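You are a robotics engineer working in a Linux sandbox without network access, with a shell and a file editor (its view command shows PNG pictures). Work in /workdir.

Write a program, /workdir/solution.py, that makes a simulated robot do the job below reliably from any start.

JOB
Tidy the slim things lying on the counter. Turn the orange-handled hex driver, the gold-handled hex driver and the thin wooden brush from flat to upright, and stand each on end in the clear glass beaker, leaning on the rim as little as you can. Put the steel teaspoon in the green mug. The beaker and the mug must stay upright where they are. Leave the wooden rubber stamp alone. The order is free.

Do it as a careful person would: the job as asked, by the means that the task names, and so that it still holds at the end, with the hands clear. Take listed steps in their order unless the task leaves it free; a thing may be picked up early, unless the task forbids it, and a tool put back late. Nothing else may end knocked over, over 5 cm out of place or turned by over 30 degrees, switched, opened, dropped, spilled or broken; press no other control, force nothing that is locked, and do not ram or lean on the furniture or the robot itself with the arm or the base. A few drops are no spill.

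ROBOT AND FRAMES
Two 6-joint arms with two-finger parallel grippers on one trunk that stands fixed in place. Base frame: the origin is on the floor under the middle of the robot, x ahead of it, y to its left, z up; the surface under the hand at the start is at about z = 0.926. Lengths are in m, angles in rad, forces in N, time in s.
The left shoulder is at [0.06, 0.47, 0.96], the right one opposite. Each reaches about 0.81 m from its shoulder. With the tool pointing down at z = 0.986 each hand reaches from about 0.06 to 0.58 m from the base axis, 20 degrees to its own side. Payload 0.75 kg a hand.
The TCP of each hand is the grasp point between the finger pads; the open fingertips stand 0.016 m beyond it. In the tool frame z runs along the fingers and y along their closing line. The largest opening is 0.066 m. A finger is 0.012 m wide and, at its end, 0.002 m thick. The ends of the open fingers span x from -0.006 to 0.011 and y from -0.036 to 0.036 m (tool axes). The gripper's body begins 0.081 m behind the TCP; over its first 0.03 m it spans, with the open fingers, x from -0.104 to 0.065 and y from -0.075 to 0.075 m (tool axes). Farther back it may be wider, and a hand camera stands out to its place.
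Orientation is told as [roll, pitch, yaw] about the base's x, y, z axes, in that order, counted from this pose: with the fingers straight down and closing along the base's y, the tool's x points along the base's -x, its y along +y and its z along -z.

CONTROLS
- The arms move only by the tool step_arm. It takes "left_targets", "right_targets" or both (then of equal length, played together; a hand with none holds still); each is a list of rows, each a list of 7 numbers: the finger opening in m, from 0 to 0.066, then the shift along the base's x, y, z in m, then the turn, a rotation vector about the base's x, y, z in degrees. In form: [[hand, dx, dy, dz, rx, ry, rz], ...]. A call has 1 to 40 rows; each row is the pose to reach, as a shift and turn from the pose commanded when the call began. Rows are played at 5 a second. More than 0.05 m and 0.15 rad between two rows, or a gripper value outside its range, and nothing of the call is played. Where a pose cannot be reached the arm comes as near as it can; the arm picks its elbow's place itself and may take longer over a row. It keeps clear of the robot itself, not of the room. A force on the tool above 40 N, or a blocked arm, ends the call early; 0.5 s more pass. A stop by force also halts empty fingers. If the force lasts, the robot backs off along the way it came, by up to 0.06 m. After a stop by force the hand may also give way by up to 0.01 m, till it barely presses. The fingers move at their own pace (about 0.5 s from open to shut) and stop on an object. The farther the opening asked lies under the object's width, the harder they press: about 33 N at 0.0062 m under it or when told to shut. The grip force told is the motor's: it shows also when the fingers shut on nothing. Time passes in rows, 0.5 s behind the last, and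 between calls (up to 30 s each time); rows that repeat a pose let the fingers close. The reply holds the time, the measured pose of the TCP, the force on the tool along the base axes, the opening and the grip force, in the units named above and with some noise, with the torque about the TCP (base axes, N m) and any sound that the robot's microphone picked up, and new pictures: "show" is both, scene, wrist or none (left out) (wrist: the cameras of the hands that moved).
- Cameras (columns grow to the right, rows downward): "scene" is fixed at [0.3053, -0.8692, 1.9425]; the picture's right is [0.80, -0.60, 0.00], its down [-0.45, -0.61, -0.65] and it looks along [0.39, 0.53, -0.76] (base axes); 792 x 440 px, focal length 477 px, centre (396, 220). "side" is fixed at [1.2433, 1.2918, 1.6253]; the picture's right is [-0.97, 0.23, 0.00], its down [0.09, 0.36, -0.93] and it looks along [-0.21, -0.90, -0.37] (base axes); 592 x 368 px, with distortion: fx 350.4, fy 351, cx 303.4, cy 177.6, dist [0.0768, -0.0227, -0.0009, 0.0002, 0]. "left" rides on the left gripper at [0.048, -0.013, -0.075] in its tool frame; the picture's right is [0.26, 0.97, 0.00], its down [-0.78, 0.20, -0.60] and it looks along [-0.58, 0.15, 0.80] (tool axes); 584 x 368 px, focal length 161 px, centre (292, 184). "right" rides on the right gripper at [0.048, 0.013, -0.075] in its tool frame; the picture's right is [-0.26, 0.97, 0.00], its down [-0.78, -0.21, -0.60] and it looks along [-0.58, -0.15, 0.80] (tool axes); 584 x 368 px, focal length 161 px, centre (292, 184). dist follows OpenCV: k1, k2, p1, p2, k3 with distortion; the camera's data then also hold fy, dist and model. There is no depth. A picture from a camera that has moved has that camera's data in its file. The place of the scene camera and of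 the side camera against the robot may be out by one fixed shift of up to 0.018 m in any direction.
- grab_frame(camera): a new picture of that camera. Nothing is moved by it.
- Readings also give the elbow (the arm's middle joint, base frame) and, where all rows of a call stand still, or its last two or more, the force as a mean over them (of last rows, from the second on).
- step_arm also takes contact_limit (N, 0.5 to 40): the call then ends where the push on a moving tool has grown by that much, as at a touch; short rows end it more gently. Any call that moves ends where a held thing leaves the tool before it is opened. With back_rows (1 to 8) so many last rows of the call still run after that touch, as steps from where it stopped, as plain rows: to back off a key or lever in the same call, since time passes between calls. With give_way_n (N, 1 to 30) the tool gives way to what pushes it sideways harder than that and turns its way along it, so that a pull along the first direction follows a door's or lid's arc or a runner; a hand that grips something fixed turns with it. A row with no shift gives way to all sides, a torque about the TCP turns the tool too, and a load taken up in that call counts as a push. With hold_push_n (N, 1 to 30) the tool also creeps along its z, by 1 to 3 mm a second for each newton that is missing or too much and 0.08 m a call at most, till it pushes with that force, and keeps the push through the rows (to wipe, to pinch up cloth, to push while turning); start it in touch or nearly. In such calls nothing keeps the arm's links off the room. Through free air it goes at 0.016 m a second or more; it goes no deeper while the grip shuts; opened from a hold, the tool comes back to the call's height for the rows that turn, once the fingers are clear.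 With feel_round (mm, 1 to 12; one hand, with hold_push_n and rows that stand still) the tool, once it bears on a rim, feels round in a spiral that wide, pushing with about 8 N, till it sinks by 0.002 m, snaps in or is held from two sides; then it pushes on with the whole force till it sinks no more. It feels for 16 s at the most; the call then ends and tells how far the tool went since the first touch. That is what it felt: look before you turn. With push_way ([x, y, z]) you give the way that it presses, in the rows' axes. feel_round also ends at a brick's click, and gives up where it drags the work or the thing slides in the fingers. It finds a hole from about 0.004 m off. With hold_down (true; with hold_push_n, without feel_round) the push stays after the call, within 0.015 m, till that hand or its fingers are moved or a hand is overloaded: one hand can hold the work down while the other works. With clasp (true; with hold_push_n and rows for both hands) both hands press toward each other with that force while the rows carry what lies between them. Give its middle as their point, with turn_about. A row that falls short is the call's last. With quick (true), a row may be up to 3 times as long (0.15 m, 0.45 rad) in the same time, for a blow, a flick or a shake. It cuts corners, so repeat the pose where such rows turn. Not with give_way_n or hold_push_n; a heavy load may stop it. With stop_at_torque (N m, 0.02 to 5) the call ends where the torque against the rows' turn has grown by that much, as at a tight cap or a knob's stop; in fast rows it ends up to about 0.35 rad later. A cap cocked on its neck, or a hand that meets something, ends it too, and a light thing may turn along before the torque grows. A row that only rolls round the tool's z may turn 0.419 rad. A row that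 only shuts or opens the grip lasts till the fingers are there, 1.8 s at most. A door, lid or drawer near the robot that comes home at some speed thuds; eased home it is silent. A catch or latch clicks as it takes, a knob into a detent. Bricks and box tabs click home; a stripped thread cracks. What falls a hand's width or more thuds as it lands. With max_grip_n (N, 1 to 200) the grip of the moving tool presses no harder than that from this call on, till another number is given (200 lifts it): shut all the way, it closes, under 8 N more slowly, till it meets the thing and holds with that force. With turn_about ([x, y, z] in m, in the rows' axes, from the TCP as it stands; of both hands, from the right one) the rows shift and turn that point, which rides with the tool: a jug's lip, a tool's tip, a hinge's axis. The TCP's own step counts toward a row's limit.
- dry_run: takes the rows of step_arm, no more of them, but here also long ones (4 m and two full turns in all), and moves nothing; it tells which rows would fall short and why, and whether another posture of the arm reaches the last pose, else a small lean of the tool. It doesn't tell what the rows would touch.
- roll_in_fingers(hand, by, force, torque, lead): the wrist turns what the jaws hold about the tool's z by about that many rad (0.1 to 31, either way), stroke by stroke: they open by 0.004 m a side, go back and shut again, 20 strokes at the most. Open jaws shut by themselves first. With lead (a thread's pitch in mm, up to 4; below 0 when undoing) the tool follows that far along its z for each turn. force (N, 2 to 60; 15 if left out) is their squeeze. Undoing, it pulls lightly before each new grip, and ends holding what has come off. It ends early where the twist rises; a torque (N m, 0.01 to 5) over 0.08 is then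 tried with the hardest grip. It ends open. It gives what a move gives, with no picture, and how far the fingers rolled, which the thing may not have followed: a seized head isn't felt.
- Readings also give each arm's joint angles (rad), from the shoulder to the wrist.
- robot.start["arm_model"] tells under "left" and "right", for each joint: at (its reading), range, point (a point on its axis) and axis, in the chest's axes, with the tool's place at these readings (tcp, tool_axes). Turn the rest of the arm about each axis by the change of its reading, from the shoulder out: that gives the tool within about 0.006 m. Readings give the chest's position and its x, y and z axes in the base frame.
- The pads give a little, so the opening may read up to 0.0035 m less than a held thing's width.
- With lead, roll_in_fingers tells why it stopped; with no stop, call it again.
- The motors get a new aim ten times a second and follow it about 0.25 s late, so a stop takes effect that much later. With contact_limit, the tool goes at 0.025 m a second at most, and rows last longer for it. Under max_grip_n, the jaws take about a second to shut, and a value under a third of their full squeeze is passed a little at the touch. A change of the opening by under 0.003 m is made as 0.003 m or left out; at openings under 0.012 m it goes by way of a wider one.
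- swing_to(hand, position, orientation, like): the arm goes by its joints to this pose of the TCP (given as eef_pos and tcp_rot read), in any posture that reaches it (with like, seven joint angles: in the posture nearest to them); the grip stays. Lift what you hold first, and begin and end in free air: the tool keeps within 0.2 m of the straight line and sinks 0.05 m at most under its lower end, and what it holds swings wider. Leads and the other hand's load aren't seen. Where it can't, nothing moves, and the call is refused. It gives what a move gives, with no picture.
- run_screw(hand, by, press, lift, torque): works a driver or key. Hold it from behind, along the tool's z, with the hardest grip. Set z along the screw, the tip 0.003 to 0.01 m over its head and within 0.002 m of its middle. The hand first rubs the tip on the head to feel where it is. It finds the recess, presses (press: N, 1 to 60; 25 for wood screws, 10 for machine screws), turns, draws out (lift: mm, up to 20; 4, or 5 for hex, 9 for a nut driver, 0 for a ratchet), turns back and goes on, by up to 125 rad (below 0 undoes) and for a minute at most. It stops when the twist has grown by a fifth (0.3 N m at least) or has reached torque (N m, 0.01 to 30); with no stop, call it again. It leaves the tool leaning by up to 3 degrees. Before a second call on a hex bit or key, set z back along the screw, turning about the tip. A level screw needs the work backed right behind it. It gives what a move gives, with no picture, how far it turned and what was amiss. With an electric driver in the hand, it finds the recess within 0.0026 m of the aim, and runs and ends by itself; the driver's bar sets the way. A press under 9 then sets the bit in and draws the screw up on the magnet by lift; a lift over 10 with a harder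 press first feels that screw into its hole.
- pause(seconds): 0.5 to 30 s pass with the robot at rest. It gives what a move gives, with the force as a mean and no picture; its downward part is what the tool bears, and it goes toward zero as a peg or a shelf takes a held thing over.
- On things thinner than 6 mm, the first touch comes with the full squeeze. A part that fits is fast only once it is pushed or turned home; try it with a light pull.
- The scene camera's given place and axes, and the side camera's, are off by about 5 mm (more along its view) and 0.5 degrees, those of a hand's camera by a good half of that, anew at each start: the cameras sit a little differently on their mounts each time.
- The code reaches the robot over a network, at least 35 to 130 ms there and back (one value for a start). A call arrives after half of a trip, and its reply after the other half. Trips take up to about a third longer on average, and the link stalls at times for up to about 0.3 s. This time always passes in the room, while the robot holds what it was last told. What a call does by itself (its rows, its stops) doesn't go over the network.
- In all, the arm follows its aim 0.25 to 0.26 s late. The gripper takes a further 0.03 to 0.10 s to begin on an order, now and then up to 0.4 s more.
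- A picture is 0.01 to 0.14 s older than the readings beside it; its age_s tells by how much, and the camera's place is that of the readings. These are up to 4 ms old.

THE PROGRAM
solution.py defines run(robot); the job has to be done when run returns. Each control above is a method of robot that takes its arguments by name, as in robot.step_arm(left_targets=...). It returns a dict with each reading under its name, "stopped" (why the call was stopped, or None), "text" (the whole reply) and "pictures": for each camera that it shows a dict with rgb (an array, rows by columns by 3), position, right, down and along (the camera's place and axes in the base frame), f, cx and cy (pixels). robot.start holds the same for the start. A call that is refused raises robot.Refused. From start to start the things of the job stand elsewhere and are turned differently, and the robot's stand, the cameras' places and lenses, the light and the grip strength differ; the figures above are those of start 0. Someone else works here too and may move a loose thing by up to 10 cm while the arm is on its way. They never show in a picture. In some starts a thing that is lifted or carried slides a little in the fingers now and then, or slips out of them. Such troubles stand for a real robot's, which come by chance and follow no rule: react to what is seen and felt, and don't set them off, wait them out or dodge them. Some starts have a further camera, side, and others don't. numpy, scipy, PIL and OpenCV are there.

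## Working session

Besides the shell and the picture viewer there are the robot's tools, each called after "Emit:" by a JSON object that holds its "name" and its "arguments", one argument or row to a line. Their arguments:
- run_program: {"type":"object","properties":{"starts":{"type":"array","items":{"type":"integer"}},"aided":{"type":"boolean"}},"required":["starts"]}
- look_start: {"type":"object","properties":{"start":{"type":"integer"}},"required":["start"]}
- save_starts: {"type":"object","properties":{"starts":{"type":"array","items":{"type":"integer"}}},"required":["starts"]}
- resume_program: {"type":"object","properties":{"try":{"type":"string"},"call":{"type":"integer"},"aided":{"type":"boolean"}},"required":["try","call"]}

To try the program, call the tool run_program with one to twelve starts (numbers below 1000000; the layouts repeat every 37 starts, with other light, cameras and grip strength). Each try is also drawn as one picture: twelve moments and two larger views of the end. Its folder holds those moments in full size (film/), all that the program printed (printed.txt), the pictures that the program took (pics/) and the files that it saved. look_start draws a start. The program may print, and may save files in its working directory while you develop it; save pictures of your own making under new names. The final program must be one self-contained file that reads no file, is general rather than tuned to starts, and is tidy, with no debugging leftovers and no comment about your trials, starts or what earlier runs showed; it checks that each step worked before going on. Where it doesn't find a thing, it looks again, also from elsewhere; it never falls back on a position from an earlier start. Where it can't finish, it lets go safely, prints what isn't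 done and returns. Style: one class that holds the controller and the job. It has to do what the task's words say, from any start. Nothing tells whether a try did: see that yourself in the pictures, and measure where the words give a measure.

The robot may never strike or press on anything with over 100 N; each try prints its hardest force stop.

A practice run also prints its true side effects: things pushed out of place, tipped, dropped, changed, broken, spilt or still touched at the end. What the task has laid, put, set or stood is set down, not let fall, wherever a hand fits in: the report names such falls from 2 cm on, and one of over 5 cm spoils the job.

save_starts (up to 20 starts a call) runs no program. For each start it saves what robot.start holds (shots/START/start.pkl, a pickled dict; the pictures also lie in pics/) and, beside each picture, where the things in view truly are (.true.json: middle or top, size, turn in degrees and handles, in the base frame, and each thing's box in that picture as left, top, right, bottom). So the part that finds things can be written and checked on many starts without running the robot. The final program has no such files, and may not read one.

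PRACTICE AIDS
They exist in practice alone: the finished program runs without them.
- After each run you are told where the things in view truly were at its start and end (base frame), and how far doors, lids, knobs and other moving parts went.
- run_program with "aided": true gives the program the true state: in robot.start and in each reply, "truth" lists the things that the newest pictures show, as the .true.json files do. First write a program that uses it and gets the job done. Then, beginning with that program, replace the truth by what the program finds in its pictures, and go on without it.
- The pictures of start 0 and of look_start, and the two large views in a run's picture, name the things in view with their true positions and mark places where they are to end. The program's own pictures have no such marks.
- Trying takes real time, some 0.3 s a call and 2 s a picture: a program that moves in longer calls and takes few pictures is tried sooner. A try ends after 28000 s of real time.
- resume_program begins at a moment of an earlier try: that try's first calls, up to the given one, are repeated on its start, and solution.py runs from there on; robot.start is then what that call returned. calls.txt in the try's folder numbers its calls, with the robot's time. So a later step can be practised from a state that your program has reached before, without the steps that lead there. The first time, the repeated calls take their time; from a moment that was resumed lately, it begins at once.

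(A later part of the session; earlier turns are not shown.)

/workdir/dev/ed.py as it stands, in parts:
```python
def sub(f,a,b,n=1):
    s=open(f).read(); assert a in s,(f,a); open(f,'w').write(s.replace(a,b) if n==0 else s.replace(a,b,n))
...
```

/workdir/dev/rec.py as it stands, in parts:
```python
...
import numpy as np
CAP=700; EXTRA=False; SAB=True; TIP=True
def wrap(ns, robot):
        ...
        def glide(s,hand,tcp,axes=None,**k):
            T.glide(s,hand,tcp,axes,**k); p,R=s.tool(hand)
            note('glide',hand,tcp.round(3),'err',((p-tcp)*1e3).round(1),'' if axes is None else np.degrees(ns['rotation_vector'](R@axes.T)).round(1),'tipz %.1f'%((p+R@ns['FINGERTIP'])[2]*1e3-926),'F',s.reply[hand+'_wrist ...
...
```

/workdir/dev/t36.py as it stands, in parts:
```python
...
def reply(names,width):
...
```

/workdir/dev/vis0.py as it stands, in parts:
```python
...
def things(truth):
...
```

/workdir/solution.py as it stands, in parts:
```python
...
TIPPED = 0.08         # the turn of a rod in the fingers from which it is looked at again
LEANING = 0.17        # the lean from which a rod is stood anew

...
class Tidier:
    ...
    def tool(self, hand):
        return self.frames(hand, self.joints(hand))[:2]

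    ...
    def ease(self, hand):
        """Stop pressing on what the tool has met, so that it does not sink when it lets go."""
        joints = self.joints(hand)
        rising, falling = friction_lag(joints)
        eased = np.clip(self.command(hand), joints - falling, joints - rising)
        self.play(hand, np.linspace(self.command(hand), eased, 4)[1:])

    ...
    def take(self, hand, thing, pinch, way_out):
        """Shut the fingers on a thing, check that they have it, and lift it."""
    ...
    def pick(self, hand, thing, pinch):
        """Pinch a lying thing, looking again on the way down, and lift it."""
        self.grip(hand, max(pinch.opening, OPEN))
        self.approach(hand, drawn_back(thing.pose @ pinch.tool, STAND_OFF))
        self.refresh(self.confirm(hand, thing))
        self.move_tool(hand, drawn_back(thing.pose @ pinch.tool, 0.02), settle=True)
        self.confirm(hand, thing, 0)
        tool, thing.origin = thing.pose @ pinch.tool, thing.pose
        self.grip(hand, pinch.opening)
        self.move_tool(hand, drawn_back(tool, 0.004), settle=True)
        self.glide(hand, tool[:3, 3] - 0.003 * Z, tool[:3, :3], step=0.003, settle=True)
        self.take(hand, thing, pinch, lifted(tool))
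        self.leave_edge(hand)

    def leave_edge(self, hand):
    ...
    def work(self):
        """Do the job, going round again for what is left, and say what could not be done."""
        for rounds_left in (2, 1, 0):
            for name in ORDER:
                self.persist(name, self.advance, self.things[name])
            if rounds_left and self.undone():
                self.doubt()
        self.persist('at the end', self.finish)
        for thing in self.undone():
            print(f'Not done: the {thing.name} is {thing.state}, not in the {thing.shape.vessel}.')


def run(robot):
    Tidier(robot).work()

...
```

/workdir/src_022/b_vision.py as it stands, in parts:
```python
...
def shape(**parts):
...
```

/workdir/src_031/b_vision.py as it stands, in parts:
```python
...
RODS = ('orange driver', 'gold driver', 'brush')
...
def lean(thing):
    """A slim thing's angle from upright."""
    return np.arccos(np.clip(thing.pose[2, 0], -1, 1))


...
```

```bash
cd /workdir; cat dev/ed.py; PYTHONPATH=dev python - <<'E'
from ed import *
sub(F,"""        self.glide(hand, tool[:3, 3] - 0.003 * Z, tool[:3, :3], step=0.003, settle=True)
        self.take(""","""        self.glide(hand, tool[:3, 3] - 0.003 * Z, tool[:3, :3], step=0.003, settle=True)
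        if self.reply[hand + '_wrist_force'][2] > FIRM:
            self.ease(hand)
        self.take(""")
sub(F,"""            print(f'Not done: the {thing.name} is {thing.state}, not in the {thing.shape.vessel}.')
""","""            print(f'Not done: the {thing.name} is {thing.state}, not in the {thing.shape.vessel}.')
        for rod in map(self.things.get, RODS):
            if rod.state == 'standing' and lean(rod) > LEANING:
                print(f'Not done: the {rod.name} is in the beaker, but leans on the rim.')
""")
sub(A,"""LEANING = 0.17 ""","""FIRM = 20.0           # the force from which the fingertips press too hard on the counter
LEANING = 0.17 """)
E
sed -i 's/SAB=True; TIP=True/SAB=False; TIP=False/' dev/rec.py
sh dev/build.sh final; awk 'length>100' solution.py | wc -l; python -m pyflakes solution.py 2>&1 | head; python -c "import solution"; grep -n "open(\|import \|debug\|TODO" solution.py; cp -r src src_032; cp solution.py dev/final_032.py; cat src/b_vision.py
```

```text
def sub(f,a,b,n=1):
    s=open(f).read(); assert a in s,(f,a); open(f,'w').write(s.replace(a,b) if n==0 else s.replace(a,b,n))
def cut(f,a,b,new):
    s=open(f).read(); i=s.index(a); j=s.index(b,i) if b else len(s); open(f,'w').write(s[:i]+new+s[j:])
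A,B,C,D,E,F=['/workdir/src/'+x for x in('a_geometry.py','b_vision.py','c_motion.py','d_look.py','e_plan.py','f_job.py')]
0
python3.13: No module named pyflakes
10:from itertools import groupby
11:from types import SimpleNamespace as Record
13:import cv2
14:import numpy as np
15:from scipy.spatial import Delaunay
16:from scipy.spatial.transform import Rotation
# The things

# A thing is 'lying', 'held', 'standing' on its foot or, like the spoon, just 'inside' its vessel.
# It is 'lost' while it has to be looked for, and 'missing' if that was in vain.
# A slim thing's origin is its foot, the end it will stand on, and its x runs along it.
# Its shape tells what it looks like and how it is handled:
#   bars     stripes of one colour: point, direction, half sizes, colour, contrast
#   ends     where a stripe stops: point, way out, radius, offset aside, colour, contrast
#   spots    points that have a colour, or with a negative weight lack it: point, colour, weight
#   seed     a colour to look for, and a point that has it
#   loyalty  how much better it has to show elsewhere to be taken as moved
#   bulk     what to keep clear of: point, radius, rise
#   cover    what hides other things: point, radius
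#   holds    where it can be pinched: point, width, cost
#   hoops    the heights at which a vessel's wall has to be in view to tell its place
#   sight    from how far a vessel's place can be told from one view
ORANGE, GOLD, WOOD, GREEN, WARM, DARK, STEEL, SHINY = range(8)

# How much paler the first colours are behind the beaker's wall.
GLASS_GAIN = np.array([2.5, 2.5, 1.5, 1.5, 1.5])[:, None, None]


def bars(first, last, count, radius, colour, contrast, direction=X):
    return [[*(along * direction), *direction, radius, radius, radius, colour, contrast]
            for along in np.linspace(first, last, count)]


def beads(first, last, radius):
    count = int((last - first) / 0.011)
    return [[along, 0, 0, radius, radius]
            for along in np.linspace(first + radius, last - radius, count)]


def new_shape(**parts):
    """A shape with these parts, and the usual ones for the rest."""
    tables = {'bars': 11, 'ends': 10, 'spots': 5, 'bulk': 5, 'holds': 5}
    parts.update({name: np.reshape(parts.get(name, []), (-1, width))
                  for name, width in tables.items()})
    parts['cover'] = np.reshape(parts.get('cover', parts['bulk'][:, :4]), (-1, 4))
    usual = {'length': 0.0, 'height': 0.0, 'round': False, 'vessel': None, 'loyalty': 1.4}
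    return Record(**{**usual, **parts})


def driver_shape(colour):
    """A hex driver: a handle of this colour at the foot, and a thin brass shaft."""
    return new_shape(
        length=0.165, height=0.008, vessel='beaker', loyalty=1.1, seed=(colour, 0.041 * X),
        bars=bars(0.009, 0.077, 7, 0.0088, colour, 0.7) + bars(0.099, 0.156, 5, 0.0017, WARM, 0.25),
        ends=[[along, 0, 0, *out, 0.0055, aside, colour, 0.7]
              for along, out in ((0.0005, -X), (0.087, X)) for aside in (-0.004, 0.004)
              ] + [[0.1627, 0, 0, *X, 0.001, 0, WARM, 0.2]],
        spots=[[-0.014, 0, 0, colour, -1.0]],
        bulk=beads(0, 0.088, 0.0095) + beads(0.087, 0.165, 0.003),
        holds=[[0.122, 0, 0, 0.0034, 0], [0.134, 0, 0, 0.0034, 1], [0.11, 0, 0, 0.0034, 1],
               [0.15, 0, 0, 0.0034, 3], [0.06, 0, 0, 0.018, 0], [0.02, 0, 0, 0.017, 1]])


def spoon_point(along):
    """A point of the spoon's middle line, which arches between the bowl and the handle's end."""
    return [along, 0, np.interp(along, [0.03, 0.055, 0.08, 0.1, 0.12],
                                [0, 0.0035, 0.0015, -0.0026, -0.0045])]


WORK_AREA = np.column_stack(combinations(np.linspace(0.35, 0.78, 6), np.linspace(-0.75, 0.55, 14),
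                                         [COUNTER]))
RIM_RADIUS, RIM_HEIGHT, BORE_RADIUS = 0.0345, 0.094, 0.032
MUG_HANDLE = np.array([[55, 0, 80], [68, 0, 73], [72, 0, 58], [64, 0, 40], [52, 0, 28]]) / 1000
RODS = ('orange driver', 'gold driver', 'brush')
ORDER = (*RODS, 'spoon')
RING = level(np.linspace(0, 2 * np.pi, 20, endpoint=False))
SLEEVE = np.array([[along, *(0.009 * out[:2])] for along in (0.02, 0.06) for out in RING[::5]])
SHAPES = {
    'orange driver': driver_shape(ORANGE),
    'gold driver': driver_shape(GOLD),
    'brush': new_shape(
        length=0.159, height=0.0055, vessel='beaker', loyalty=1.1, seed=(WOOD, 0.055 * X),
        bars=bars(0.007, 0.103, 8, 0.0055, WOOD, 0.6) + bars(0.142, 0.152, 2, 0.006, WARM, 0.12),
        ends=[[0, 0, 0, *-X, 0.005, 0, WOOD, 0.6], [0.114, 0, 0, *X, 0, 0, WOOD, 0.6]],
        spots=[[-0.011, 0, 0, WOOD, -1.0], [0.125, 0, 0, WOOD, -2.0]],
        bulk=beads(0, 0.159, 0.007),
        holds=[[0.123, 0, 0, 0.014, 0], [0.108, 0, 0, 0.013, 1], [0.07, 0, 0, 0.012, 0],
               [0.04, 0, 0, 0.011, 1], [0.015, 0, 0, 0.011, 3]]),
    'spoon': new_shape(
        length=0.14, height=0.007, vessel='mug', seed=(STEEL, 0.022 * X),
        bars=[[*spoon_point(along), *X, 0, *section, 0.45]
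              for stations, *section in (((0.012, 0.018, 0.024, 0.03), 0.0135, 0.004, STEEL),
                                         ((0.055, 0.07, 0.085), 0.0025, 0.0015, SHINY),
                                         ((0.1, 0.111, 0.122, 0.132), 0.004, 0.0015, SHINY))
              for along in stations],
        ends=[[0, 0, 0, *-X, 0, 0, STEEL, 0.45], [*spoon_point(0.14), *X, 0, 0, SHINY, 0.45]],
        spots=[[-0.01, 0, 0, STEEL, -1.0], [*spoon_point(0.149), STEEL, -1.0]],
        bulk=beads(0, 0.055, 0.015) + beads(0.05, 0.14, 0.006),
        holds=[[*spoon_point(0.098), 0.007, 0], [*spoon_point(0.108), 0.008, 1.5],
               [*spoon_point(0.07), 0.005, 0]]),
    'beaker': new_shape(
        round=True, floor=0.004, hoops=[RIM_HEIGHT], sight=0.52,
        seed=(None, RIM_RADIUS * X + RIM_HEIGHT * Z),
        bars=[[*(RIM_RADIUS * out + RIM_HEIGHT * Z), *np.cross(Z, out), *[0.0008] * 3, DARK, 0.15]
              for out in RING],
        bulk=[[0, 0, 0, 0.038, 0.095]], cover=[]),
    'mug': new_shape(
        round=True, floor=0.01, hoops=[RIM_HEIGHT, 0.02], sight=0.7, seed=(GREEN, 0.02 * Z),
        bars=bars(0.01, 0.035, 4, 0.039, GREEN, 0.7, Z),
        ends=[[0, 0, z, *out, radius * np.cos(angle), radius * np.sin(angle), GREEN, 0.7]
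              for z, out, radius in ((0.004, -Z, 0.038), (0.095, Z, -0.039))
              for angle in np.linspace(-1, 1, 5)],
        bulk=[[0, 0, 0, 0.04, 0.095], [0.048, 0, 0, 0.01, 0.088], [0.066, 0, 0, 0.012, 0.085]],
        cover=[[0, 0, 0.018, 0.043], [0, 0, 0.048, 0.043], [0, 0, 0.078, 0.043],
               [0.058, 0, 0.068, 0.021], [0.055, 0, 0.04, 0.021]]),
    'stamp': new_shape(
        seed=(WOOD, 0.01 * Z),
        spots=([[0, 0, z, WOOD, 1.0] for z in (0.025, 0.04, 0.055, 0.068)]
               + [[x, y, 0.012, WOOD, 0.6] for x in (-0.022, 0.022) for y in (-0.008, 0.008)]
               + [[*(0.05 * out + 0.01 * Z), WOOD, -0.3] for out in RING[::4]]),
        bulk=[[0, 0, 0, 0.038, 0.03], [0, 0, 0, 0.02, 0.08]],
        cover=[[0, 0, 0.012, 0.036], [0, 0, 0.055, 0.025]]),
}


def resting(shape, place):
    """The pose of a thing that rests on the counter at x, y and a heading."""
    height = np.full(place.shape[:-1] + (1,), COUNTER + shape.height)
    return frame(np.concatenate([place[..., :2], height], axis=-1), turn(Z, place[..., 2]))


def at_rest(shape):
    return 'lying' if shape.length else 'standing'


def middle(thing):
    return placed(thing.pose, thing.shape.length / 2 * X[None])[0]


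def whereabouts(thing):
    return CENTRE if thing.pose is None else middle(thing)


def tips(thing):
    return placed(thing.pose, np.outer([0, thing.shape.length], X))


def displacement(thing, former):
    """How far a thing's ends are, at most, from where a former pose had them."""
    ends = np.outer([0, thing.shape.length], X)
    return np.linalg.norm(placed(thing.pose, ends) - placed(former, ends), axis=1).max()


def lean(thing):
    """A slim thing's angle from upright."""
    return np.arccos(np.clip(thing.pose[2, 0], -1, 1))


# Finding shapes in pictures

def project(camera, points):
    """Pixels and depths of points; a batch of cameras broadcasts against them."""
    local = apply(transposed(camera.axes), points - camera.eye)
    depth = local[..., 2]
    return camera.centre + camera.focal * local[..., :2] / np.maximum(depth, 1e-3)[..., None], depth


def back_project(camera, pixels, height):
    """Where the rays through these pixels come down to a height; NaN where they do not."""
    rays = np.c_[(pixels - camera.centre) / camera.focal, np.ones(len(pixels))] @ camera.axes.T
    drop = np.where(rays[:, 2] < -0.05, rays[:, 2], np.nan)
    return camera.eye + rays * ((height - camera.eye[2]) / drop)[:, None]


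def look_up(image, pixels, depth, outside):
    """The image's values at the nearest pixels."""
    column, row = np.moveaxis(np.rint(np.clip(pixels, -9, 9999)).astype(int), -1, 0)
    inside = ((column >= 0) & (column < image.shape[1]) & (row >= 0) & (row < image.shape[0])
              & (depth > 0.02))
    return np.where(inside, image[row * inside, column * inside], outside)


def finger_shape(camera, opening):
    """The edges of the open fingertips in the tool frame, as the hand's own camera sees them."""
    stations = [(a, b, share) for a, b in ((1, 0), (2, 3)) for share in (0.07, 0.15, 0.25, 0.35)]
    stations += [(1, 2, share) for share in (0.3, 0.5, 0.7)]
    ends = []
    for side in (1, -1):
        corners = (FINGER_OUTLINE + [0, opening / 2, 0]) * [1, side, 1]
        for a, b, share in stations:
            point = corners[a] + share * (corners[b] - corners[a])
            out = unit(np.cross(corners[b] - corners[a], point - camera.eye))
            out *= np.sign(out @ (point - corners.mean(axis=0)))
            ends.append([*point, *out, 0, 0, 0, 0.5])
    return new_shape(ends=ends)


def colour_maps(rgb, counter, hidden):
    """How far each pixel has each colour, with the counter's pixels taken as grey."""
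    image = cv2.GaussianBlur(rgb.astype(np.float32), (0, 0), 0.6)
    pixels = image[counter]
    brightness = pixels.sum(axis=1)
    low, high = np.percentile(brightness, [55, 88])
    grey = np.median(pixels[(brightness >= low) & (brightness <= high)], axis=0)
    red, green, blue = np.moveaxis(image / np.maximum(grey, 1), -1, 0)
    warm = (red - blue) / (red + blue + 0.1)
    hue = (red - green) / np.maximum(red - blue, 0.03) + 0.15 * warm
    clipped = ramp(image[..., 0], 235, 250)
    cool = np.maximum(red, blue)
    greenness = (green - cool) / (green + cool + 0.1)
    light = (red + green + blue) / 3
    coloured = np.maximum(ramp(warm, 0.15, 0.3), ramp(greenness, 0.08, 0.16))
    plain = ((light > 0.4) & (light < 1.4) & (coloured < 0.3) & ~hidden).astype(np.float32)
    around = ((cv2.blur(light * plain, (71, 71)) + 0.01) / (cv2.blur(plain, (71, 71)) + 0.01))
    steel = ramp(light / around, 0.9, 0.35) * (1 - coloured)
    shiny = np.maximum(steel, ramp(light / around, 1.1, 1.6) * (1 - coloured))
    return np.stack([
        ramp(warm, 0.15, 0.7) * ramp(hue, 0.6, 0.68),
        ramp(warm * (1 + 0.6 * clipped), 0.1, 0.42) * ramp(hue, 0.5, 0.45)
        * np.maximum(ramp(hue, 0.18, 0.28), clipped),
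        ramp(warm, 0.07, 0.34) * ramp(hue, 0.43, 0.49) * ramp(hue, 0.69, 0.61),
        ramp(greenness, 0.03, 0.2),
        np.clip(warm, 0, 0.6),
        -np.log(light + 0.1),
        *(cv2.morphologyEx(metal.astype(np.float32), cv2.MORPH_CLOSE, np.ones((3, 3)))
          for metal in (steel, shiny))]).astype(np.float16)


def sample(view, colour, points):
    """A view's colour maps at points in its camera's frame; NaN where it does not see."""
    depth = np.maximum(points[..., 2], 1e-3)
    height, width = view.maps.shape[1:]
    centre, focal = view.camera.centre, view.camera.focal
    column = np.clip(centre[0] + focal * points[..., 0] / depth, 0, width - 1.01)
    row = np.clip(centre[1] + focal * points[..., 1] / depth, 0, height - 1.01)
    left, top = column.astype(np.int32), row.astype(np.int32)
    right, below = column - left, row - top
    index = (colour.astype(np.int32) * height + top) * width + left
    upper, lower = (view.maps.take(start) * (1 - right) + view.maps.take(start + 1) * right
                    for start in (index, index + width))
    return np.where(depth > 0.02, upper * (1 - below) + lower * below, np.nan)


def in_camera(view, poses):
    """Poses in a view's camera frame, and the camera's place in the frames of the poses."""
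    relative = np.linalg.inv(frame(view.camera.eye, view.camera.axes)) @ poses
    eye = -apply(transposed(relative[..., :3, :3]), relative[..., :3, 3])
    return relative.astype(np.float32), eye[..., None, :].astype(np.float32)


def crossing(view, points, along, across):
    """The picture's normal to a line, and the step across the line that is one pixel along it."""
    depth = np.maximum(points[..., 2:], 0.02)
    along, across = (way[..., :2] - points[..., :2] * way[..., 2:] / depth
                     for way in (along, across))
    normal = unit(along[..., ::-1] * np.float32([-1, 1]))
    slant = np.maximum(np.abs(dot(normal, across)), 0.1)
    return normal, depth[..., 0] / (view.camera.focal * slant)


def end_edges(ends, eye):
    """Where the ends' outlines lie for an eye, the way along them and the way out across them."""
    sight, outward = unit(ends[:, :3] - eye), ends[:, 3:6]
    facing = dot(sight, outward)[..., None]
    away = unit(sight - facing * outward)
    along = np.cross(outward, away)
    return (ends[:, :3] - ends[:, 6:7] * np.sign(facing) * away + ends[:, 7:8] * along,
            along, unit(outward - facing * sight))


def likeness(views, shape, poses):
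    """How well a shape shows at these poses where it can be seen, and how much of it can."""
    bar, end, spot = (part.astype(np.float32) for part in (shape.bars, shape.ends, shape.spots))
    worth = np.r_[np.ones(len(bar)), np.full(len(end), 0.6), spot[:, 4]]
    total = seen = 0
    distances = [np.linalg.norm(poses[..., :3, 3] - view.camera.eye, axis=-1) for view in views]
    weights = (np.maximum(np.min(distances, axis=0), 0.3) / np.maximum(distances, 0.3)) ** 2
    for view, weight in zip(views, weights):
        relative, eye = in_camera(view, poses)
        across = unit(np.cross(bar[:, 3:6], bar[:, :3] - eye))
        half = np.linalg.norm(across * bar[:, 6:9], axis=-1)
        points, axes = placed(relative, bar[:, :3]), transposed(relative[..., :3, :3])
        across = across @ axes
        pixel = crossing(view, points, bar[:, 3:6] @ axes, across)[1]
        inner, outer = np.maximum(0.55 * half, 0.8 * pixel), 1.15 * half + 2.6 * pixel
        left, right, *inside = (sample(view, bar[:, 9], points + offset[..., None] * across)
                                for offset in (-outer, outer, -inner, 0 * inner, inner))
        wide = ramp(half / pixel, 0.5, 2.5)
        filled = np.where(bar[:, 9] == GREEN, np.min(inside, axis=0), np.mean(inside, axis=0))
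        stripe = (wide * filled + (1 - wide) * np.max(inside, axis=0)
                  - np.where(bar[:, 9] >= STEEL, np.maximum(left, right), np.fmax(left, right)))
        stripe = np.clip(stripe / (bar[:, 10] * np.clip(half / pixel, 0.6, 1)), 0, 1)
        edges, _, out = end_edges(end, eye)
        edges = edges @ axes + relative[..., None, :3, 3]
        out = out @ axes * (0.001 + 1.5 * edges[..., 2:] / view.camera.focal)
        step = sample(view, end[:, 8], edges - out) - sample(view, end[:, 8], edges + out)
        marked = sample(view, spot[:, 3], placed(relative, spot[:, :3]))
        shown = np.concatenate([stripe, np.clip(step / end[:, 9], 0, 1), marked], axis=-1)
        total += weight * (np.nan_to_num(shown) @ worth)
        seen += weight * (np.isfinite(shown) @ worth.clip(0))
    whole = worth.clip(0).sum()
    return total / (seen + 0.2 * (whole - seen).clip(0)), seen / whole


def evidence(like, seen):
    """A likeness, counted the more, the more of the shape it rests on."""
    return like * np.sqrt(seen / (seen + 1.5))


def trace(view, shape, pose, reach):
    """Find a shape's bars and ends within some pixels of where a pose puts them.

    Each mark is a point of the shape, the pixel found, the picture's normal there and a doubt.
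    """
    relative, eye = in_camera(view, pose)
    bar, end = shape.bars, shape.ends
    edges, edgeways, out = end_edges(end, eye)
    local = np.r_[bar[:, :3], edges]
    across = np.r_[unit(np.cross(bar[:, 3:6], bar[:, :3] - eye)), out]
    half = np.r_[np.linalg.norm(across[:len(bar)] * bar[:, 6:9], axis=-1), np.zeros(len(end))]
    colour, contrast = np.r_[bar[:, 9:], end[:, 8:]].T
    along = np.r_[bar[:, 3:6], edgeways] @ relative[:3, :3].T
    points, across = placed(relative, local), across @ relative[:3, :3].T
    normal, pixel = crossing(view, points, along, across)
    half = np.where(half > 0, np.maximum(half / pixel, 0.7), 0)
    blur = np.maximum(np.clip(0.3 * half, 0.9, 1.4), 0.18 * half)
    steps = np.linspace(-1, 1, 91) * (half + reach + 2.5 * blur)[:, None]
    profile = sample(view, colour[:, None],
                     points[:, None] + (steps * pixel[:, None])[..., None] * across[:, None])
    shifts = np.linspace(-reach, reach, 61)
    slopes = []
    for side in (1, -1):
        lag = (steps[:, None] - shifts[:, None] - side * half[:, None, None]) / blur[:, None, None]
        kernel = -side * lag * np.exp(-lag ** 2 / 2)
        kernel -= kernel.mean(axis=-1, keepdims=True)
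        kernel /= np.abs(kernel).sum(axis=-1, keepdims=True)
        hidden = apply(np.abs(kernel), np.isnan(profile)) > 0.05
        slopes.append(np.where(hidden, np.nan, 2 * apply(kernel, np.nan_to_num(profile))))
    both = np.sqrt(np.clip(slopes, 0, None).prod(axis=0))
    response = np.where(half[:, None] > 0, both, slopes[0])
    peak = np.argmax(np.nan_to_num(response), axis=1)
    rows = np.arange(len(peak))
    weaker = np.where(half > 0, np.minimum(*slopes)[rows, peak], response[rows, peak])
    padded = np.pad(response, [(0, 0), (1, 1)], constant_values=np.nan)
    good = (weaker > 0.25 * contrast) & np.isfinite(padded[rows, peak] + padded[rows, peak + 2])
    found = points + (shifts[peak] * pixel)[:, None] * across
    found = view.camera.centre + view.camera.focal * found[:, :2] / np.maximum(found[:, 2:], 0.02)
    doubt = np.hypot(0.35, np.where(half > 0, 0.0003 / pixel + 0.03 * half, 0.0008 / pixel))
    return np.c_[local, found, normal, doubt][good]


def misfit(camera, points, marks):
    """How far points project from their marks, in units of the marks' doubt."""
    return dot(project(camera, points)[0] - marks[:, 3:5], marks[:, 5:7]) / marks[:, 7]


def trust(residual):
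    """The weight of a mark in a fit, which falls off for outliers."""
    return 1 / (1 + (residual / 2) ** 2)


def fit(views, shape, pose, spread, pivot, reaches=(4, 2.5, 2)):
    """The pose near this one that best fits the marks traced in the views, and the marks."""
    change = np.zeros(6)
    for reach in reaches:
        marks = [trace(view, shape, nudged(pose, change * spread, pivot), reach) for view in views]
        for _ in range(4):
            trials = nudged(pose, (change + 1e-3 * np.eye(7, 6, -1)) * spread, pivot)
            residual = np.concatenate([misfit(view.camera, placed(trials, found[:, :3]), found)
                                       for view, found in zip(views, marks)], axis=1)
            slope = (residual[1:] - residual[0]) / 1e-3
            weighted = slope * trust(residual[0] * 2 / reach)
            change -= np.linalg.solve(weighted @ slope.T + np.eye(6),
                                      weighted @ residual[0] + change)
    return nudged(pose, change * spread, pivot), marks


def climb(views, shape, poses, spread, pivot, random):
    """The best pose that a random search finds from these, its likeness and its share seen."""
    for scale in (1, 0.6, 0.35, 0.2, 0):
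        like, seen = likeness(views, shape, poses)
        order = np.argsort(-evidence(like, seen))[:int(4 + 30 * scale)]
        if scale:
            changes = random.normal(0, scale, (len(order), 500 // len(order), 6)) * spread
            changes[:, 0] = 0
            poses = nudged(poses[order, None], changes, pivot).reshape(-1, 4, 4)
    return poses[order[0]], like[order[0]], seen[order[0]]


def identify(views, shape, expected, suggest, spread, pivot, loyalty, random):
    """Fit a shape from an expected pose, if any, or from the poses that suggest() gives.

    Those have to do better by the factor loyalty. Its likeness is 0 if it is not seen well enough.
    """
    def fitted(start, least_like=0.45, least_seen=0.3):
        pose = fit(views, shape, start, spread, pivot, (5, 3, 2))[0] if len(shape.bars) else start
        like, seen = likeness(views, shape, pose)
        return pose, like * (like > least_like and seen > least_seen), evidence(like, seen)

    pose, like, support = (None, 0, 0) if expected is None else fitted(expected)
    if like * loyalty < 1 and len(others := suggest()):
        start = climb(views, shape, others, spread, pivot, random)[0]
        other = fitted(start) if expected is None else fitted(start, max(0.55, 1.1 * like), 0.5)
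        if other[1] and other[2] > support * loyalty:
            return other[:2]
    return pose, like


def candidates(view, shape, centre, radius):
    """Poses on the counter that the coloured pixels of a view suggest within a circle."""
    colour, anchor = shape.seed
    if colour is None:
        dark = np.nan_to_num(view.maps[DARK], nan=2.0).astype(np.float32)
        strength = 4 * cv2.morphologyEx(dark, cv2.MORPH_TOPHAT, np.ones((7, 7), np.uint8))
        strength *= (view.maps[WARM] < 0.15) & (view.maps[GREEN] < 0.3)
    else:
        strength = np.nan_to_num(view.maps[colour])
    rows, columns = np.nonzero((strength > 0.5) & view.near_plain)
    points = back_project(view.camera, np.c_[columns, rows], COUNTER + shape.height + anchor[2])
    rays = points - view.camera.eye
    points = points[(np.linalg.norm(points[:, :2] - centre[:2], axis=1) < radius + 0.06)
                    & ((BOUNDS[0] < points[:, :2]) & (points[:, :2] < BOUNDS[1])).all(axis=1)
                    & (np.linalg.norm(rays, axis=1) < 0.7) & (unit(rays)[:, 2] < -0.22)]
    for cell in 0.005 * 1.2 ** np.arange(30):
        cells = np.unique(np.floor(points[:, :2] / cell), axis=0, return_index=True)[1]
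        if len(cells) <= 250:
            break
    angles = np.linspace(0, 2 * np.pi, 60 if anchor[0] else 16, endpoint=False)
    index, angle = combinations(cells, angles)
    origins = points[index] - anchor[0] * level(angle)
    return resting(shape, np.c_[origins[:, :2], angle * (not shape.round)])
```

Emit:
{"name": "run_program", "arguments": {
  "starts": [152,153,154,155,156,157,158,159,160,161,162,163]
}}

```text
start 152: the program ran to its end; ended at 502 s after 309 calls; force stops 0; side effects: none; picture: runs/032_start152/film.png
truly, at the start (base frame, m): hex driver middle [0.487, 0.103, 0.934], turned -99.0 degrees; lab beaker middle [0.444, 0.019, 0.973], turned 90.0 degrees; phone stand middle [1.795, -0.438, 0.936], turned 40.0 degrees; hex driver middle [0.435, 0.206, 0.934], turned 129.0 degrees; lacquer brush middle [0.496, -0.194, 0.931], turned 11.0 degrees; teaspoon middle [0.486, -0.336, 0.933], turned -139.0 degrees; mug middle [0.568, -0.1, 0.973], turned -13.0 degrees
truly, at the end (base frame, m): hex driver middle [0.463, 0.021, 1.012], turned 162.0 degrees; lab beaker middle [0.444, 0.019, 0.973], turned 90.0 degrees; phone stand middle [1.795, -0.438, 0.936], turned 40.0 degrees; hex driver middle [0.437, 0.037, 1.012], turned -113.0 degrees; lacquer brush middle [0.436, 0.005, 1.009], turned -35.0 degrees; teaspoon middle [0.559, -0.072, 0.999], turned -113.0 degrees; mug middle [0.568, -0.1, 0.973], turned -13.0 degrees
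brush: it has slipped out of the fingers

start 153: the program ran to its end; ended at 568 s after 293 calls; force stops 0; side effects: none; picture: runs/032_start153/film.png
truly, at the start (base frame, m): hex driver middle [0.53, 0.034, 0.934], turned 167.0 degrees; lab beaker middle [0.611, 0.013, 0.973], turned 94.0 degrees; phone stand middle [1.778, -0.445, 0.936], turned -51.0 degrees; hex driver middle [0.526, 0.3, 0.934], turned -28.0 degrees; lacquer brush middle [0.457, -0.225, 0.931], turned -179.0 degrees; teaspoon middle [0.484, -0.362, 0.933], turned 59.0 degrees; mug middle [0.622, -0.137, 0.973], turned -173.0 degrees
truly, at the end (base frame, m): hex driver middle [0.626, 0.009, 1.012], turned -90.0 degrees; lab beaker middle [0.611, 0.013, 0.973], turned 94.0 degrees; phone stand middle [1.778, -0.445, 0.936], turned -51.0 degrees; hex driver middle [0.606, 0.03, 1.012], turned -149.0 degrees; lacquer brush middle [0.599, 0.009, 1.009], turned -64.0 degrees; teaspoon middle [0.711, -0.092, 0.999], turned -142.0 degrees; mug middle [0.67, -0.104, 0.973], turned -178.0 degrees
orange driver: it has slipped out of the fingers

start 154: the program ran to its end; ended at 612 s after 354 calls; force stops 0; side effects: none; picture: runs/032_start154/film.png
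truly, at the start (base frame, m): hex driver middle [0.58, 0.165, 0.934], turned 138.0 degrees; lab beaker middle [0.549, -0.005, 0.973], turned -99.0 degrees; phone stand middle [1.846, -0.341, 0.936], turned 135.0 degrees; hex driver middle [0.562, 0.324, 0.934], turned -148.0 degrees; lacquer brush middle [0.538, -0.176, 0.931], turned -169.0 degrees; teaspoon middle [0.584, -0.33, 0.933], turned -152.0 degrees; mug middle [0.673, -0.09, 0.973], turned -7.0 degrees
truly, at the end (base frame, m): hex driver middle [0.564, -0.016, 1.012], turned -113.0 degrees; lab beaker middle [0.549, -0.005, 0.973], turned -99.0 degrees; phone stand middle [1.846, -0.341, 0.936], turned 135.0 degrees; hex driver middle [0.548, 0.009, 1.012], turned 165.0 degrees; lacquer brush middle [0.537, -0.013, 1.01], turned 88.0 degrees; teaspoon middle [0.672, -0.071, 0.998], turned -135.0 degrees; mug middle [0.673, -0.09, 0.973], turned -7.0 degrees
truly, parts that move: counter cabinet first top drawer slides from 0 (shut) to 380 (open) mm: 0 at the start, 0 to 0 on the way, 0 at the end
gold driver: it is not where it was
spoon: no way into the mug

start 155: the program ran to its end; ended at 449 s after 221 calls; force stops 0; side effects: none; picture: runs/032_start155/film.png
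truly, at the start (base frame, m): hex driver middle [0.565, 0.106, 0.934], turned 0.0 degrees; lab beaker middle [0.454, -0.01, 0.973], turned 65.0 degrees; phone stand middle [1.86, -0.362, 0.936], turned -2.0 degrees; hex driver middle [0.58, 0.269, 0.934], turned 55.0 degrees; lacquer brush middle [0.559, -0.227, 0.931], turned -173.0 degrees; teaspoon middle [0.494, -0.31, 0.933], turned -36.0 degrees; mug middle [0.603, -0.07, 0.973], turned 83.0 degrees
truly, at the end (base frame, m): hex driver middle [0.473, -0.013, 1.012], turned -119.0 degrees; lab beaker middle [0.454, -0.01, 0.973], turned 65.0 degrees; phone stand middle [1.86, -0.362, 0.936], turned -2.0 degrees; hex driver middle [0.449, 0.007, 1.012], turned -121.0 degrees; lacquer brush middle [0.445, -0.021, 1.01], turned 50.0 degrees; teaspoon middle [0.614, -0.066, 0.999], turned -121.0 degrees; mug middle [0.603, -0.07, 0.973], turned 83.0 degrees

start 156: the program ran to its end; ended at 633 s after 386 calls; force stops 0; side effects: none; picture: runs/032_start156/film.png
truly, at the start (base frame, m): hex driver middle [0.475, 0.149, 0.934], turned -165.0 degrees; lab beaker middle [0.68, 0.102, 0.973], turned 167.0 degrees; phone stand middle [1.953, -0.338, 0.936], turned 170.0 degrees; hex driver middle [0.657, 0.277, 0.934], turned -41.0 degrees; lacquer brush middle [0.512, -0.254, 0.931], turned 115.0 degrees; teaspoon middle [0.643, -0.301, 0.933], turned -172.0 degrees; mug middle [0.712, -0.165, 0.973], turned -20.0 degrees
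truly, at the end (base frame, m): hex driver middle [0.675, 0.082, 1.012], turned -100.0 degrees; lab beaker middle [0.68, 0.101, 0.973], turned 167.0 degrees; phone stand middle [1.953, -0.338, 0.936], turned 170.0 degrees; hex driver middle [0.697, 0.111, 1.012], turned -142.0 degrees; lacquer brush middle [0.666, 0.109, 1.01], turned -53.0 degrees; teaspoon middle [0.717, -0.154, 0.997], turned -173.0 degrees; mug middle [0.712, -0.165, 0.973], turned -20.0 degrees
truly, parts that move: counter cabinet first top drawer slides from 0 (shut) to 380 (open) mm: 0 at the start, 0 to 0 on the way, 0 at the end
orange driver: it is not where it was
gold driver: it is not where it was
spoon: it has slipped out of the fingers

start 157: the program ran to its end; ended at 453 s after 237 calls; force stops 0; side effects: none; picture: runs/032_start157/film.png
truly, at the start (base frame, m): hex driver middle [0.46, 0.146, 0.934], turned 72.0 degrees; lab beaker middle [0.523, 0.047, 0.973], turned 48.0 degrees; phone stand middle [1.825, -0.387, 0.936], turned -79.0 degrees; hex driver middle [0.469, 0.274, 0.934], turned 46.0 degrees; lacquer brush middle [0.584, -0.294, 0.931], turned -97.0 degrees; teaspoon middle [0.486, -0.342, 0.933], turned 49.0 degrees; mug middle [0.466, -0.164, 0.973], turned -134.0 degrees
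truly, at the end (base frame, m): hex driver middle [0.542, 0.046, 1.012], turned -158.0 degrees; lab beaker middle [0.523, 0.047, 0.973], turned 48.0 degrees; phone stand middle [1.825, -0.387, 0.936], turned -79.0 degrees; hex driver middle [0.523, 0.065, 1.012], turned -157.0 degrees; lacquer brush middle [0.512, 0.037, 1.01], turned 144.0 degrees; teaspoon middle [0.499, -0.164, 0.998], turned 153.0 degrees; mug middle [0.466, -0.164, 0.973], turned -134.0 degrees

start 158: the program ran to its end; ended at 604 s after 368 calls; force stops 0; side effects: none; picture: runs/032_start158/film.png
truly, at the start (base frame, m): hex driver middle [0.58, 0.217, 0.934], turned 105.0 degrees; lab beaker middle [0.595, 0.103, 0.973], turned 40.0 degrees; phone stand middle [1.709, -0.335, 0.936], turned 23.0 degrees; hex driver middle [0.495, 0.352, 0.934], turned -26.0 degrees; lacquer brush middle [0.575, -0.125, 0.931], turned -81.0 degrees; teaspoon middle [0.523, -0.274, 0.933], turned -157.0 degrees; mug middle [0.438, 0.011, 0.973], turned 146.0 degrees
truly, at the end (base frame, m): hex driver middle [0.598, 0.087, 1.012], turned -150.0 degrees; lab beaker middle [0.595, 0.103, 0.973], turned 40.0 degrees; phone stand middle [1.709, -0.335, 0.936], turned 23.0 degrees; hex driver middle [0.608, 0.109, 1.012], turned -147.0 degrees; lacquer brush middle [0.58, 0.108, 1.01], turned -156.0 degrees; teaspoon middle [0.452, 0.023, 0.997], turned -75.0 degrees; mug middle [0.441, 0.011, 0.973], turned 147.0 degrees
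gold driver: it is not where it was

start 159: the program ran to its end; ended at 496 s after 291 calls; force stops 0; side effects: none; picture: runs/032_start159/film.png
truly, at the start (base frame, m): hex driver middle [0.381, 0.17, 0.934], turned 90.0 degrees; lab beaker middle [0.406, 0.03, 0.973], turned 180.0 degrees; phone stand middle [1.656, -0.445, 0.936], turned 155.0 degrees; hex driver middle [0.381, 0.25, 0.934], turned 90.0 degrees; lacquer brush middle [0.502, -0.136, 0.931], turned 94.0 degrees; teaspoon middle [0.493, -0.257, 0.933], turned 12.0 degrees; mug middle [0.386, -0.09, 0.973], turned -180.0 degrees
truly, at the end (base frame, m): hex driver middle [0.424, 0.028, 1.012], turned -172.0 degrees; lab beaker middle [0.406, 0.03, 0.973], turned -180.0 degrees; phone stand middle [1.656, -0.445, 0.936], turned 155.0 degrees; hex driver middle [0.4, 0.044, 1.012], turned -172.0 degrees; lacquer brush middle [0.4, 0.013, 1.01], turned 129.0 degrees; teaspoon middle [0.412, -0.066, 0.999], turned -108.0 degrees; mug middle [0.386, -0.09, 0.973], turned 180.0 degrees
truly, parts that move: counter cabinet first top drawer slides from 0 (shut) to 380 (open) mm: 0 at the start, 0 to 0 on the way, 0 at the end

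start 160: the program ran to its end; ended at 546 s after 315 calls; force stops 0; side effects: none; picture: runs/032_start160/film.png
truly, at the start (base frame, m): hex driver middle [0.565, 0.152, 0.934], turned -93.0 degrees; lab beaker middle [0.532, 0.029, 0.973], turned 104.0 degrees; phone stand middle [1.865, -0.328, 0.936], turned 8.0 degrees; hex driver middle [0.576, 0.284, 0.934], turned 63.0 degrees; lacquer brush middle [0.469, -0.243, 0.931], turned 0.0 degrees; teaspoon middle [0.529, -0.427, 0.933], turned 107.0 degrees; mug middle [0.501, -0.163, 0.973], turned 155.0 degrees
truly, at the end (base frame, m): hex driver middle [0.553, 0.028, 1.012], turned -158.0 degrees; lab beaker middle [0.532, 0.029, 0.973], turned 104.0 degrees; phone stand middle [1.865, -0.328, 0.936], turned 8.0 degrees; hex driver middle [0.53, 0.042, 1.012], turned -137.0 degrees; lacquer brush middle [0.524, 0.015, 1.01], turned -12.0 degrees; teaspoon middle [0.521, -0.144, 1.0], turned -93.0 degrees; mug middle [0.501, -0.163, 0.973], turned 155.0 degrees

start 161: the program ran to its end; ended at 594 s after 367 calls; force stops 0; side effects: none; picture: runs/032_start161/film.png
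truly, at the start (base frame, m): hex driver middle [0.485, 0.109, 0.934], turned 174.0 degrees; lab beaker middle [0.62, 0.071, 0.973], turned 124.0 degrees; phone stand middle [2.028, -0.492, 0.936], turned -64.0 degrees; hex driver middle [0.554, 0.334, 0.934], turned -39.0 degrees; lacquer brush middle [0.584, -0.207, 0.931], turned 170.0 degrees; teaspoon middle [0.639, -0.314, 0.933], turned -104.0 degrees; mug middle [0.531, -0.081, 0.973], turned -35.0 degrees
truly, at the end (base frame, m): hex driver middle [0.624, 0.061, 1.012], turned -99.0 degrees; lab beaker middle [0.622, 0.071, 0.973], turned 122.0 degrees; phone stand middle [2.028, -0.492, 0.936], turned -64.0 degrees; hex driver middle [0.64, 0.081, 1.012], turned -148.0 degrees; lacquer brush middle [0.609, 0.082, 1.01], turned 73.0 degrees; teaspoon middle [0.54, -0.074, 0.998], turned 179.0 degrees; mug middle [0.531, -0.081, 0.973], turned -35.0 degrees
gold driver: it has slipped out of the fingers

start 162: the program ran to its end; ended at 486 s after 273 calls; force stops 0; side effects: none; picture: runs/032_start162/film.png
truly, at the start (base frame, m): hex driver middle [0.508, 0.172, 0.934], turned -86.0 degrees; lab beaker middle [0.462, 0.086, 0.973], turned 121.0 degrees; phone stand middle [1.866, -0.365, 0.936], turned -25.0 degrees; hex driver middle [0.493, 0.33, 0.934], turned 15.0 degrees; lacquer brush middle [0.517, -0.198, 0.931], turned 172.0 degrees; teaspoon middle [0.438, -0.363, 0.933], turned -73.0 degrees; mug middle [0.501, -0.073, 0.973], turned 72.0 degrees
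truly, at the end (base frame, m): hex driver middle [0.479, 0.086, 1.012], turned 162.0 degrees; lab beaker middle [0.462, 0.086, 0.973], turned 121.0 degrees; phone stand middle [1.866, -0.365, 0.936], turned -25.0 degrees; hex driver middle [0.452, 0.101, 1.012], turned -114.0 degrees; lacquer brush middle [0.455, 0.071, 1.009], turned 54.0 degrees; teaspoon middle [0.511, -0.072, 0.998], turned -124.0 degrees; mug middle [0.501, -0.073, 0.973], turned 73.0 degrees
spoon: it is not where it was

start 163: the program ran to its end; ended at 517 s after 292 calls; force stops 0; side effects: none; picture: runs/032_start163/film.png
truly, at the start (base frame, m): hex driver middle [0.563, 0.086, 0.934], turned -95.0 degrees; lab beaker middle [0.474, -0.019, 0.973], turned -158.0 degrees; phone stand middle [1.795, -0.388, 0.936], turned -2.0 degrees; hex driver middle [0.552, 0.327, 0.934], turned 99.0 degrees; lacquer brush middle [0.45, -0.247, 0.931], turned -166.0 degrees; teaspoon middle [0.494, -0.422, 0.933], turned 88.0 degrees; mug middle [0.615, -0.208, 0.973], turned -68.0 degrees
truly, at the end (base frame, m): hex driver middle [0.491, -0.025, 1.012], turned -121.0 degrees; lab beaker middle [0.474, -0.019, 0.973], turned -158.0 degrees; phone stand middle [1.795, -0.388, 0.936], turned -2.0 degrees; hex driver middle [0.473, -0.005, 1.012], turned -164.0 degrees; lacquer brush middle [0.461, -0.031, 1.01], turned 113.0 degrees; teaspoon middle [0.631, -0.199, 0.998], turned 162.0 degrees; mug middle [0.615, -0.208, 0.973], turned -68.0 degrees
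truly, parts that move: counter cabinet first top drawer slides from 0 (shut) to 380 (open) mm: 0 at the start, 0 to 0 on the way, 0 at the end
```

View /workdir/runs/032_start153/film.png

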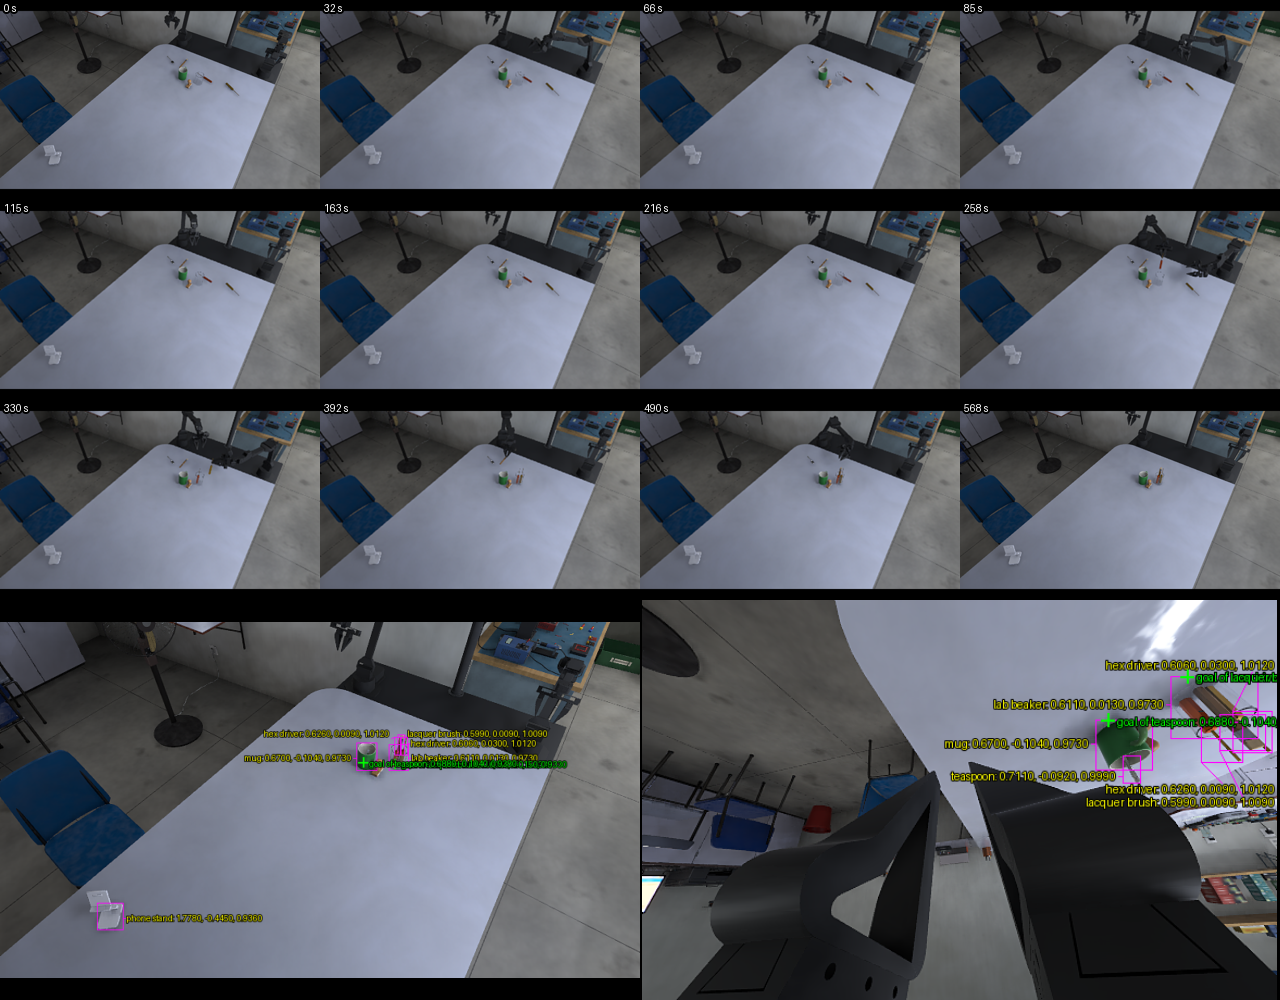

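```bash
cd /workdir; ls runs/032_start153 runs/032_start153/film; cat runs/032_start153/printed.txt; cat dev/t35.py
```

```text
runs/032_start153:
calls.txt
film
film.png
pics
printed.txt
solution.py

runs/032_start153/film:
00_0s.png
01_32s.png
02_66s.png
03_85s.png
04_115s.png
05_163s.png
06_216s.png
07_258s.png
08_330s.png
09_392s.png
10_490s.png
11_568s.png
orange driver: it has slipped out of the fingers
"""crop the program's own pictures around a point: RUN x y z half names..."""
import sys, json, numpy as np, cv2
run=sys.argv[1]; P=np.array(list(map(float,sys.argv[2:5]))); half=float(sys.argv[5]); ims=[]
for n in sys.argv[6:]:
    import glob
    f=glob.glob(f'/workdir/runs/{run}/pics/{int(n):03d}_*.png')[0]; im=cv2.imread(f); c=json.load(open(f[:-4]+'.json'))
    d=P-np.array(c['position']); z=d@c['along']; u=c['cx']+c['f']*(d@c['right'])/z; v=c['cy']+c['f']*(d@c['down'])/z
    up=np.array([c['right'][2]-(d@c['right'])/z*c['along'][2],c['down'][2]-(d@c['down'])/z*c['along'][2]]); a=np.degrees(np.arctan2(up[0],-up[1]))
    s=160/(half*c['f']/z); M=cv2.getRotationMatrix2D((u,v),a,s); M[:,2]+=[160-u,160-v]
    o=cv2.warpAffine(im,M,(320,320),flags=cv2.INTER_CUBIC); o=np.clip(o*(200/max(np.percentile(o,90),1)),0,255).astype(np.uint8)
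    cv2.putText(o,f.split('/')[-1][:-4],(4,16),0,0.55,(0,0,255),1); ims.append(o)
while len(ims)%4: ims.append(ims[0]*0)
cv2.imwrite('/workdir/dev/a.png',np.vstack([np.hstack(ims[i:i+4]) for i in range(0,len(ims),4)]))
```

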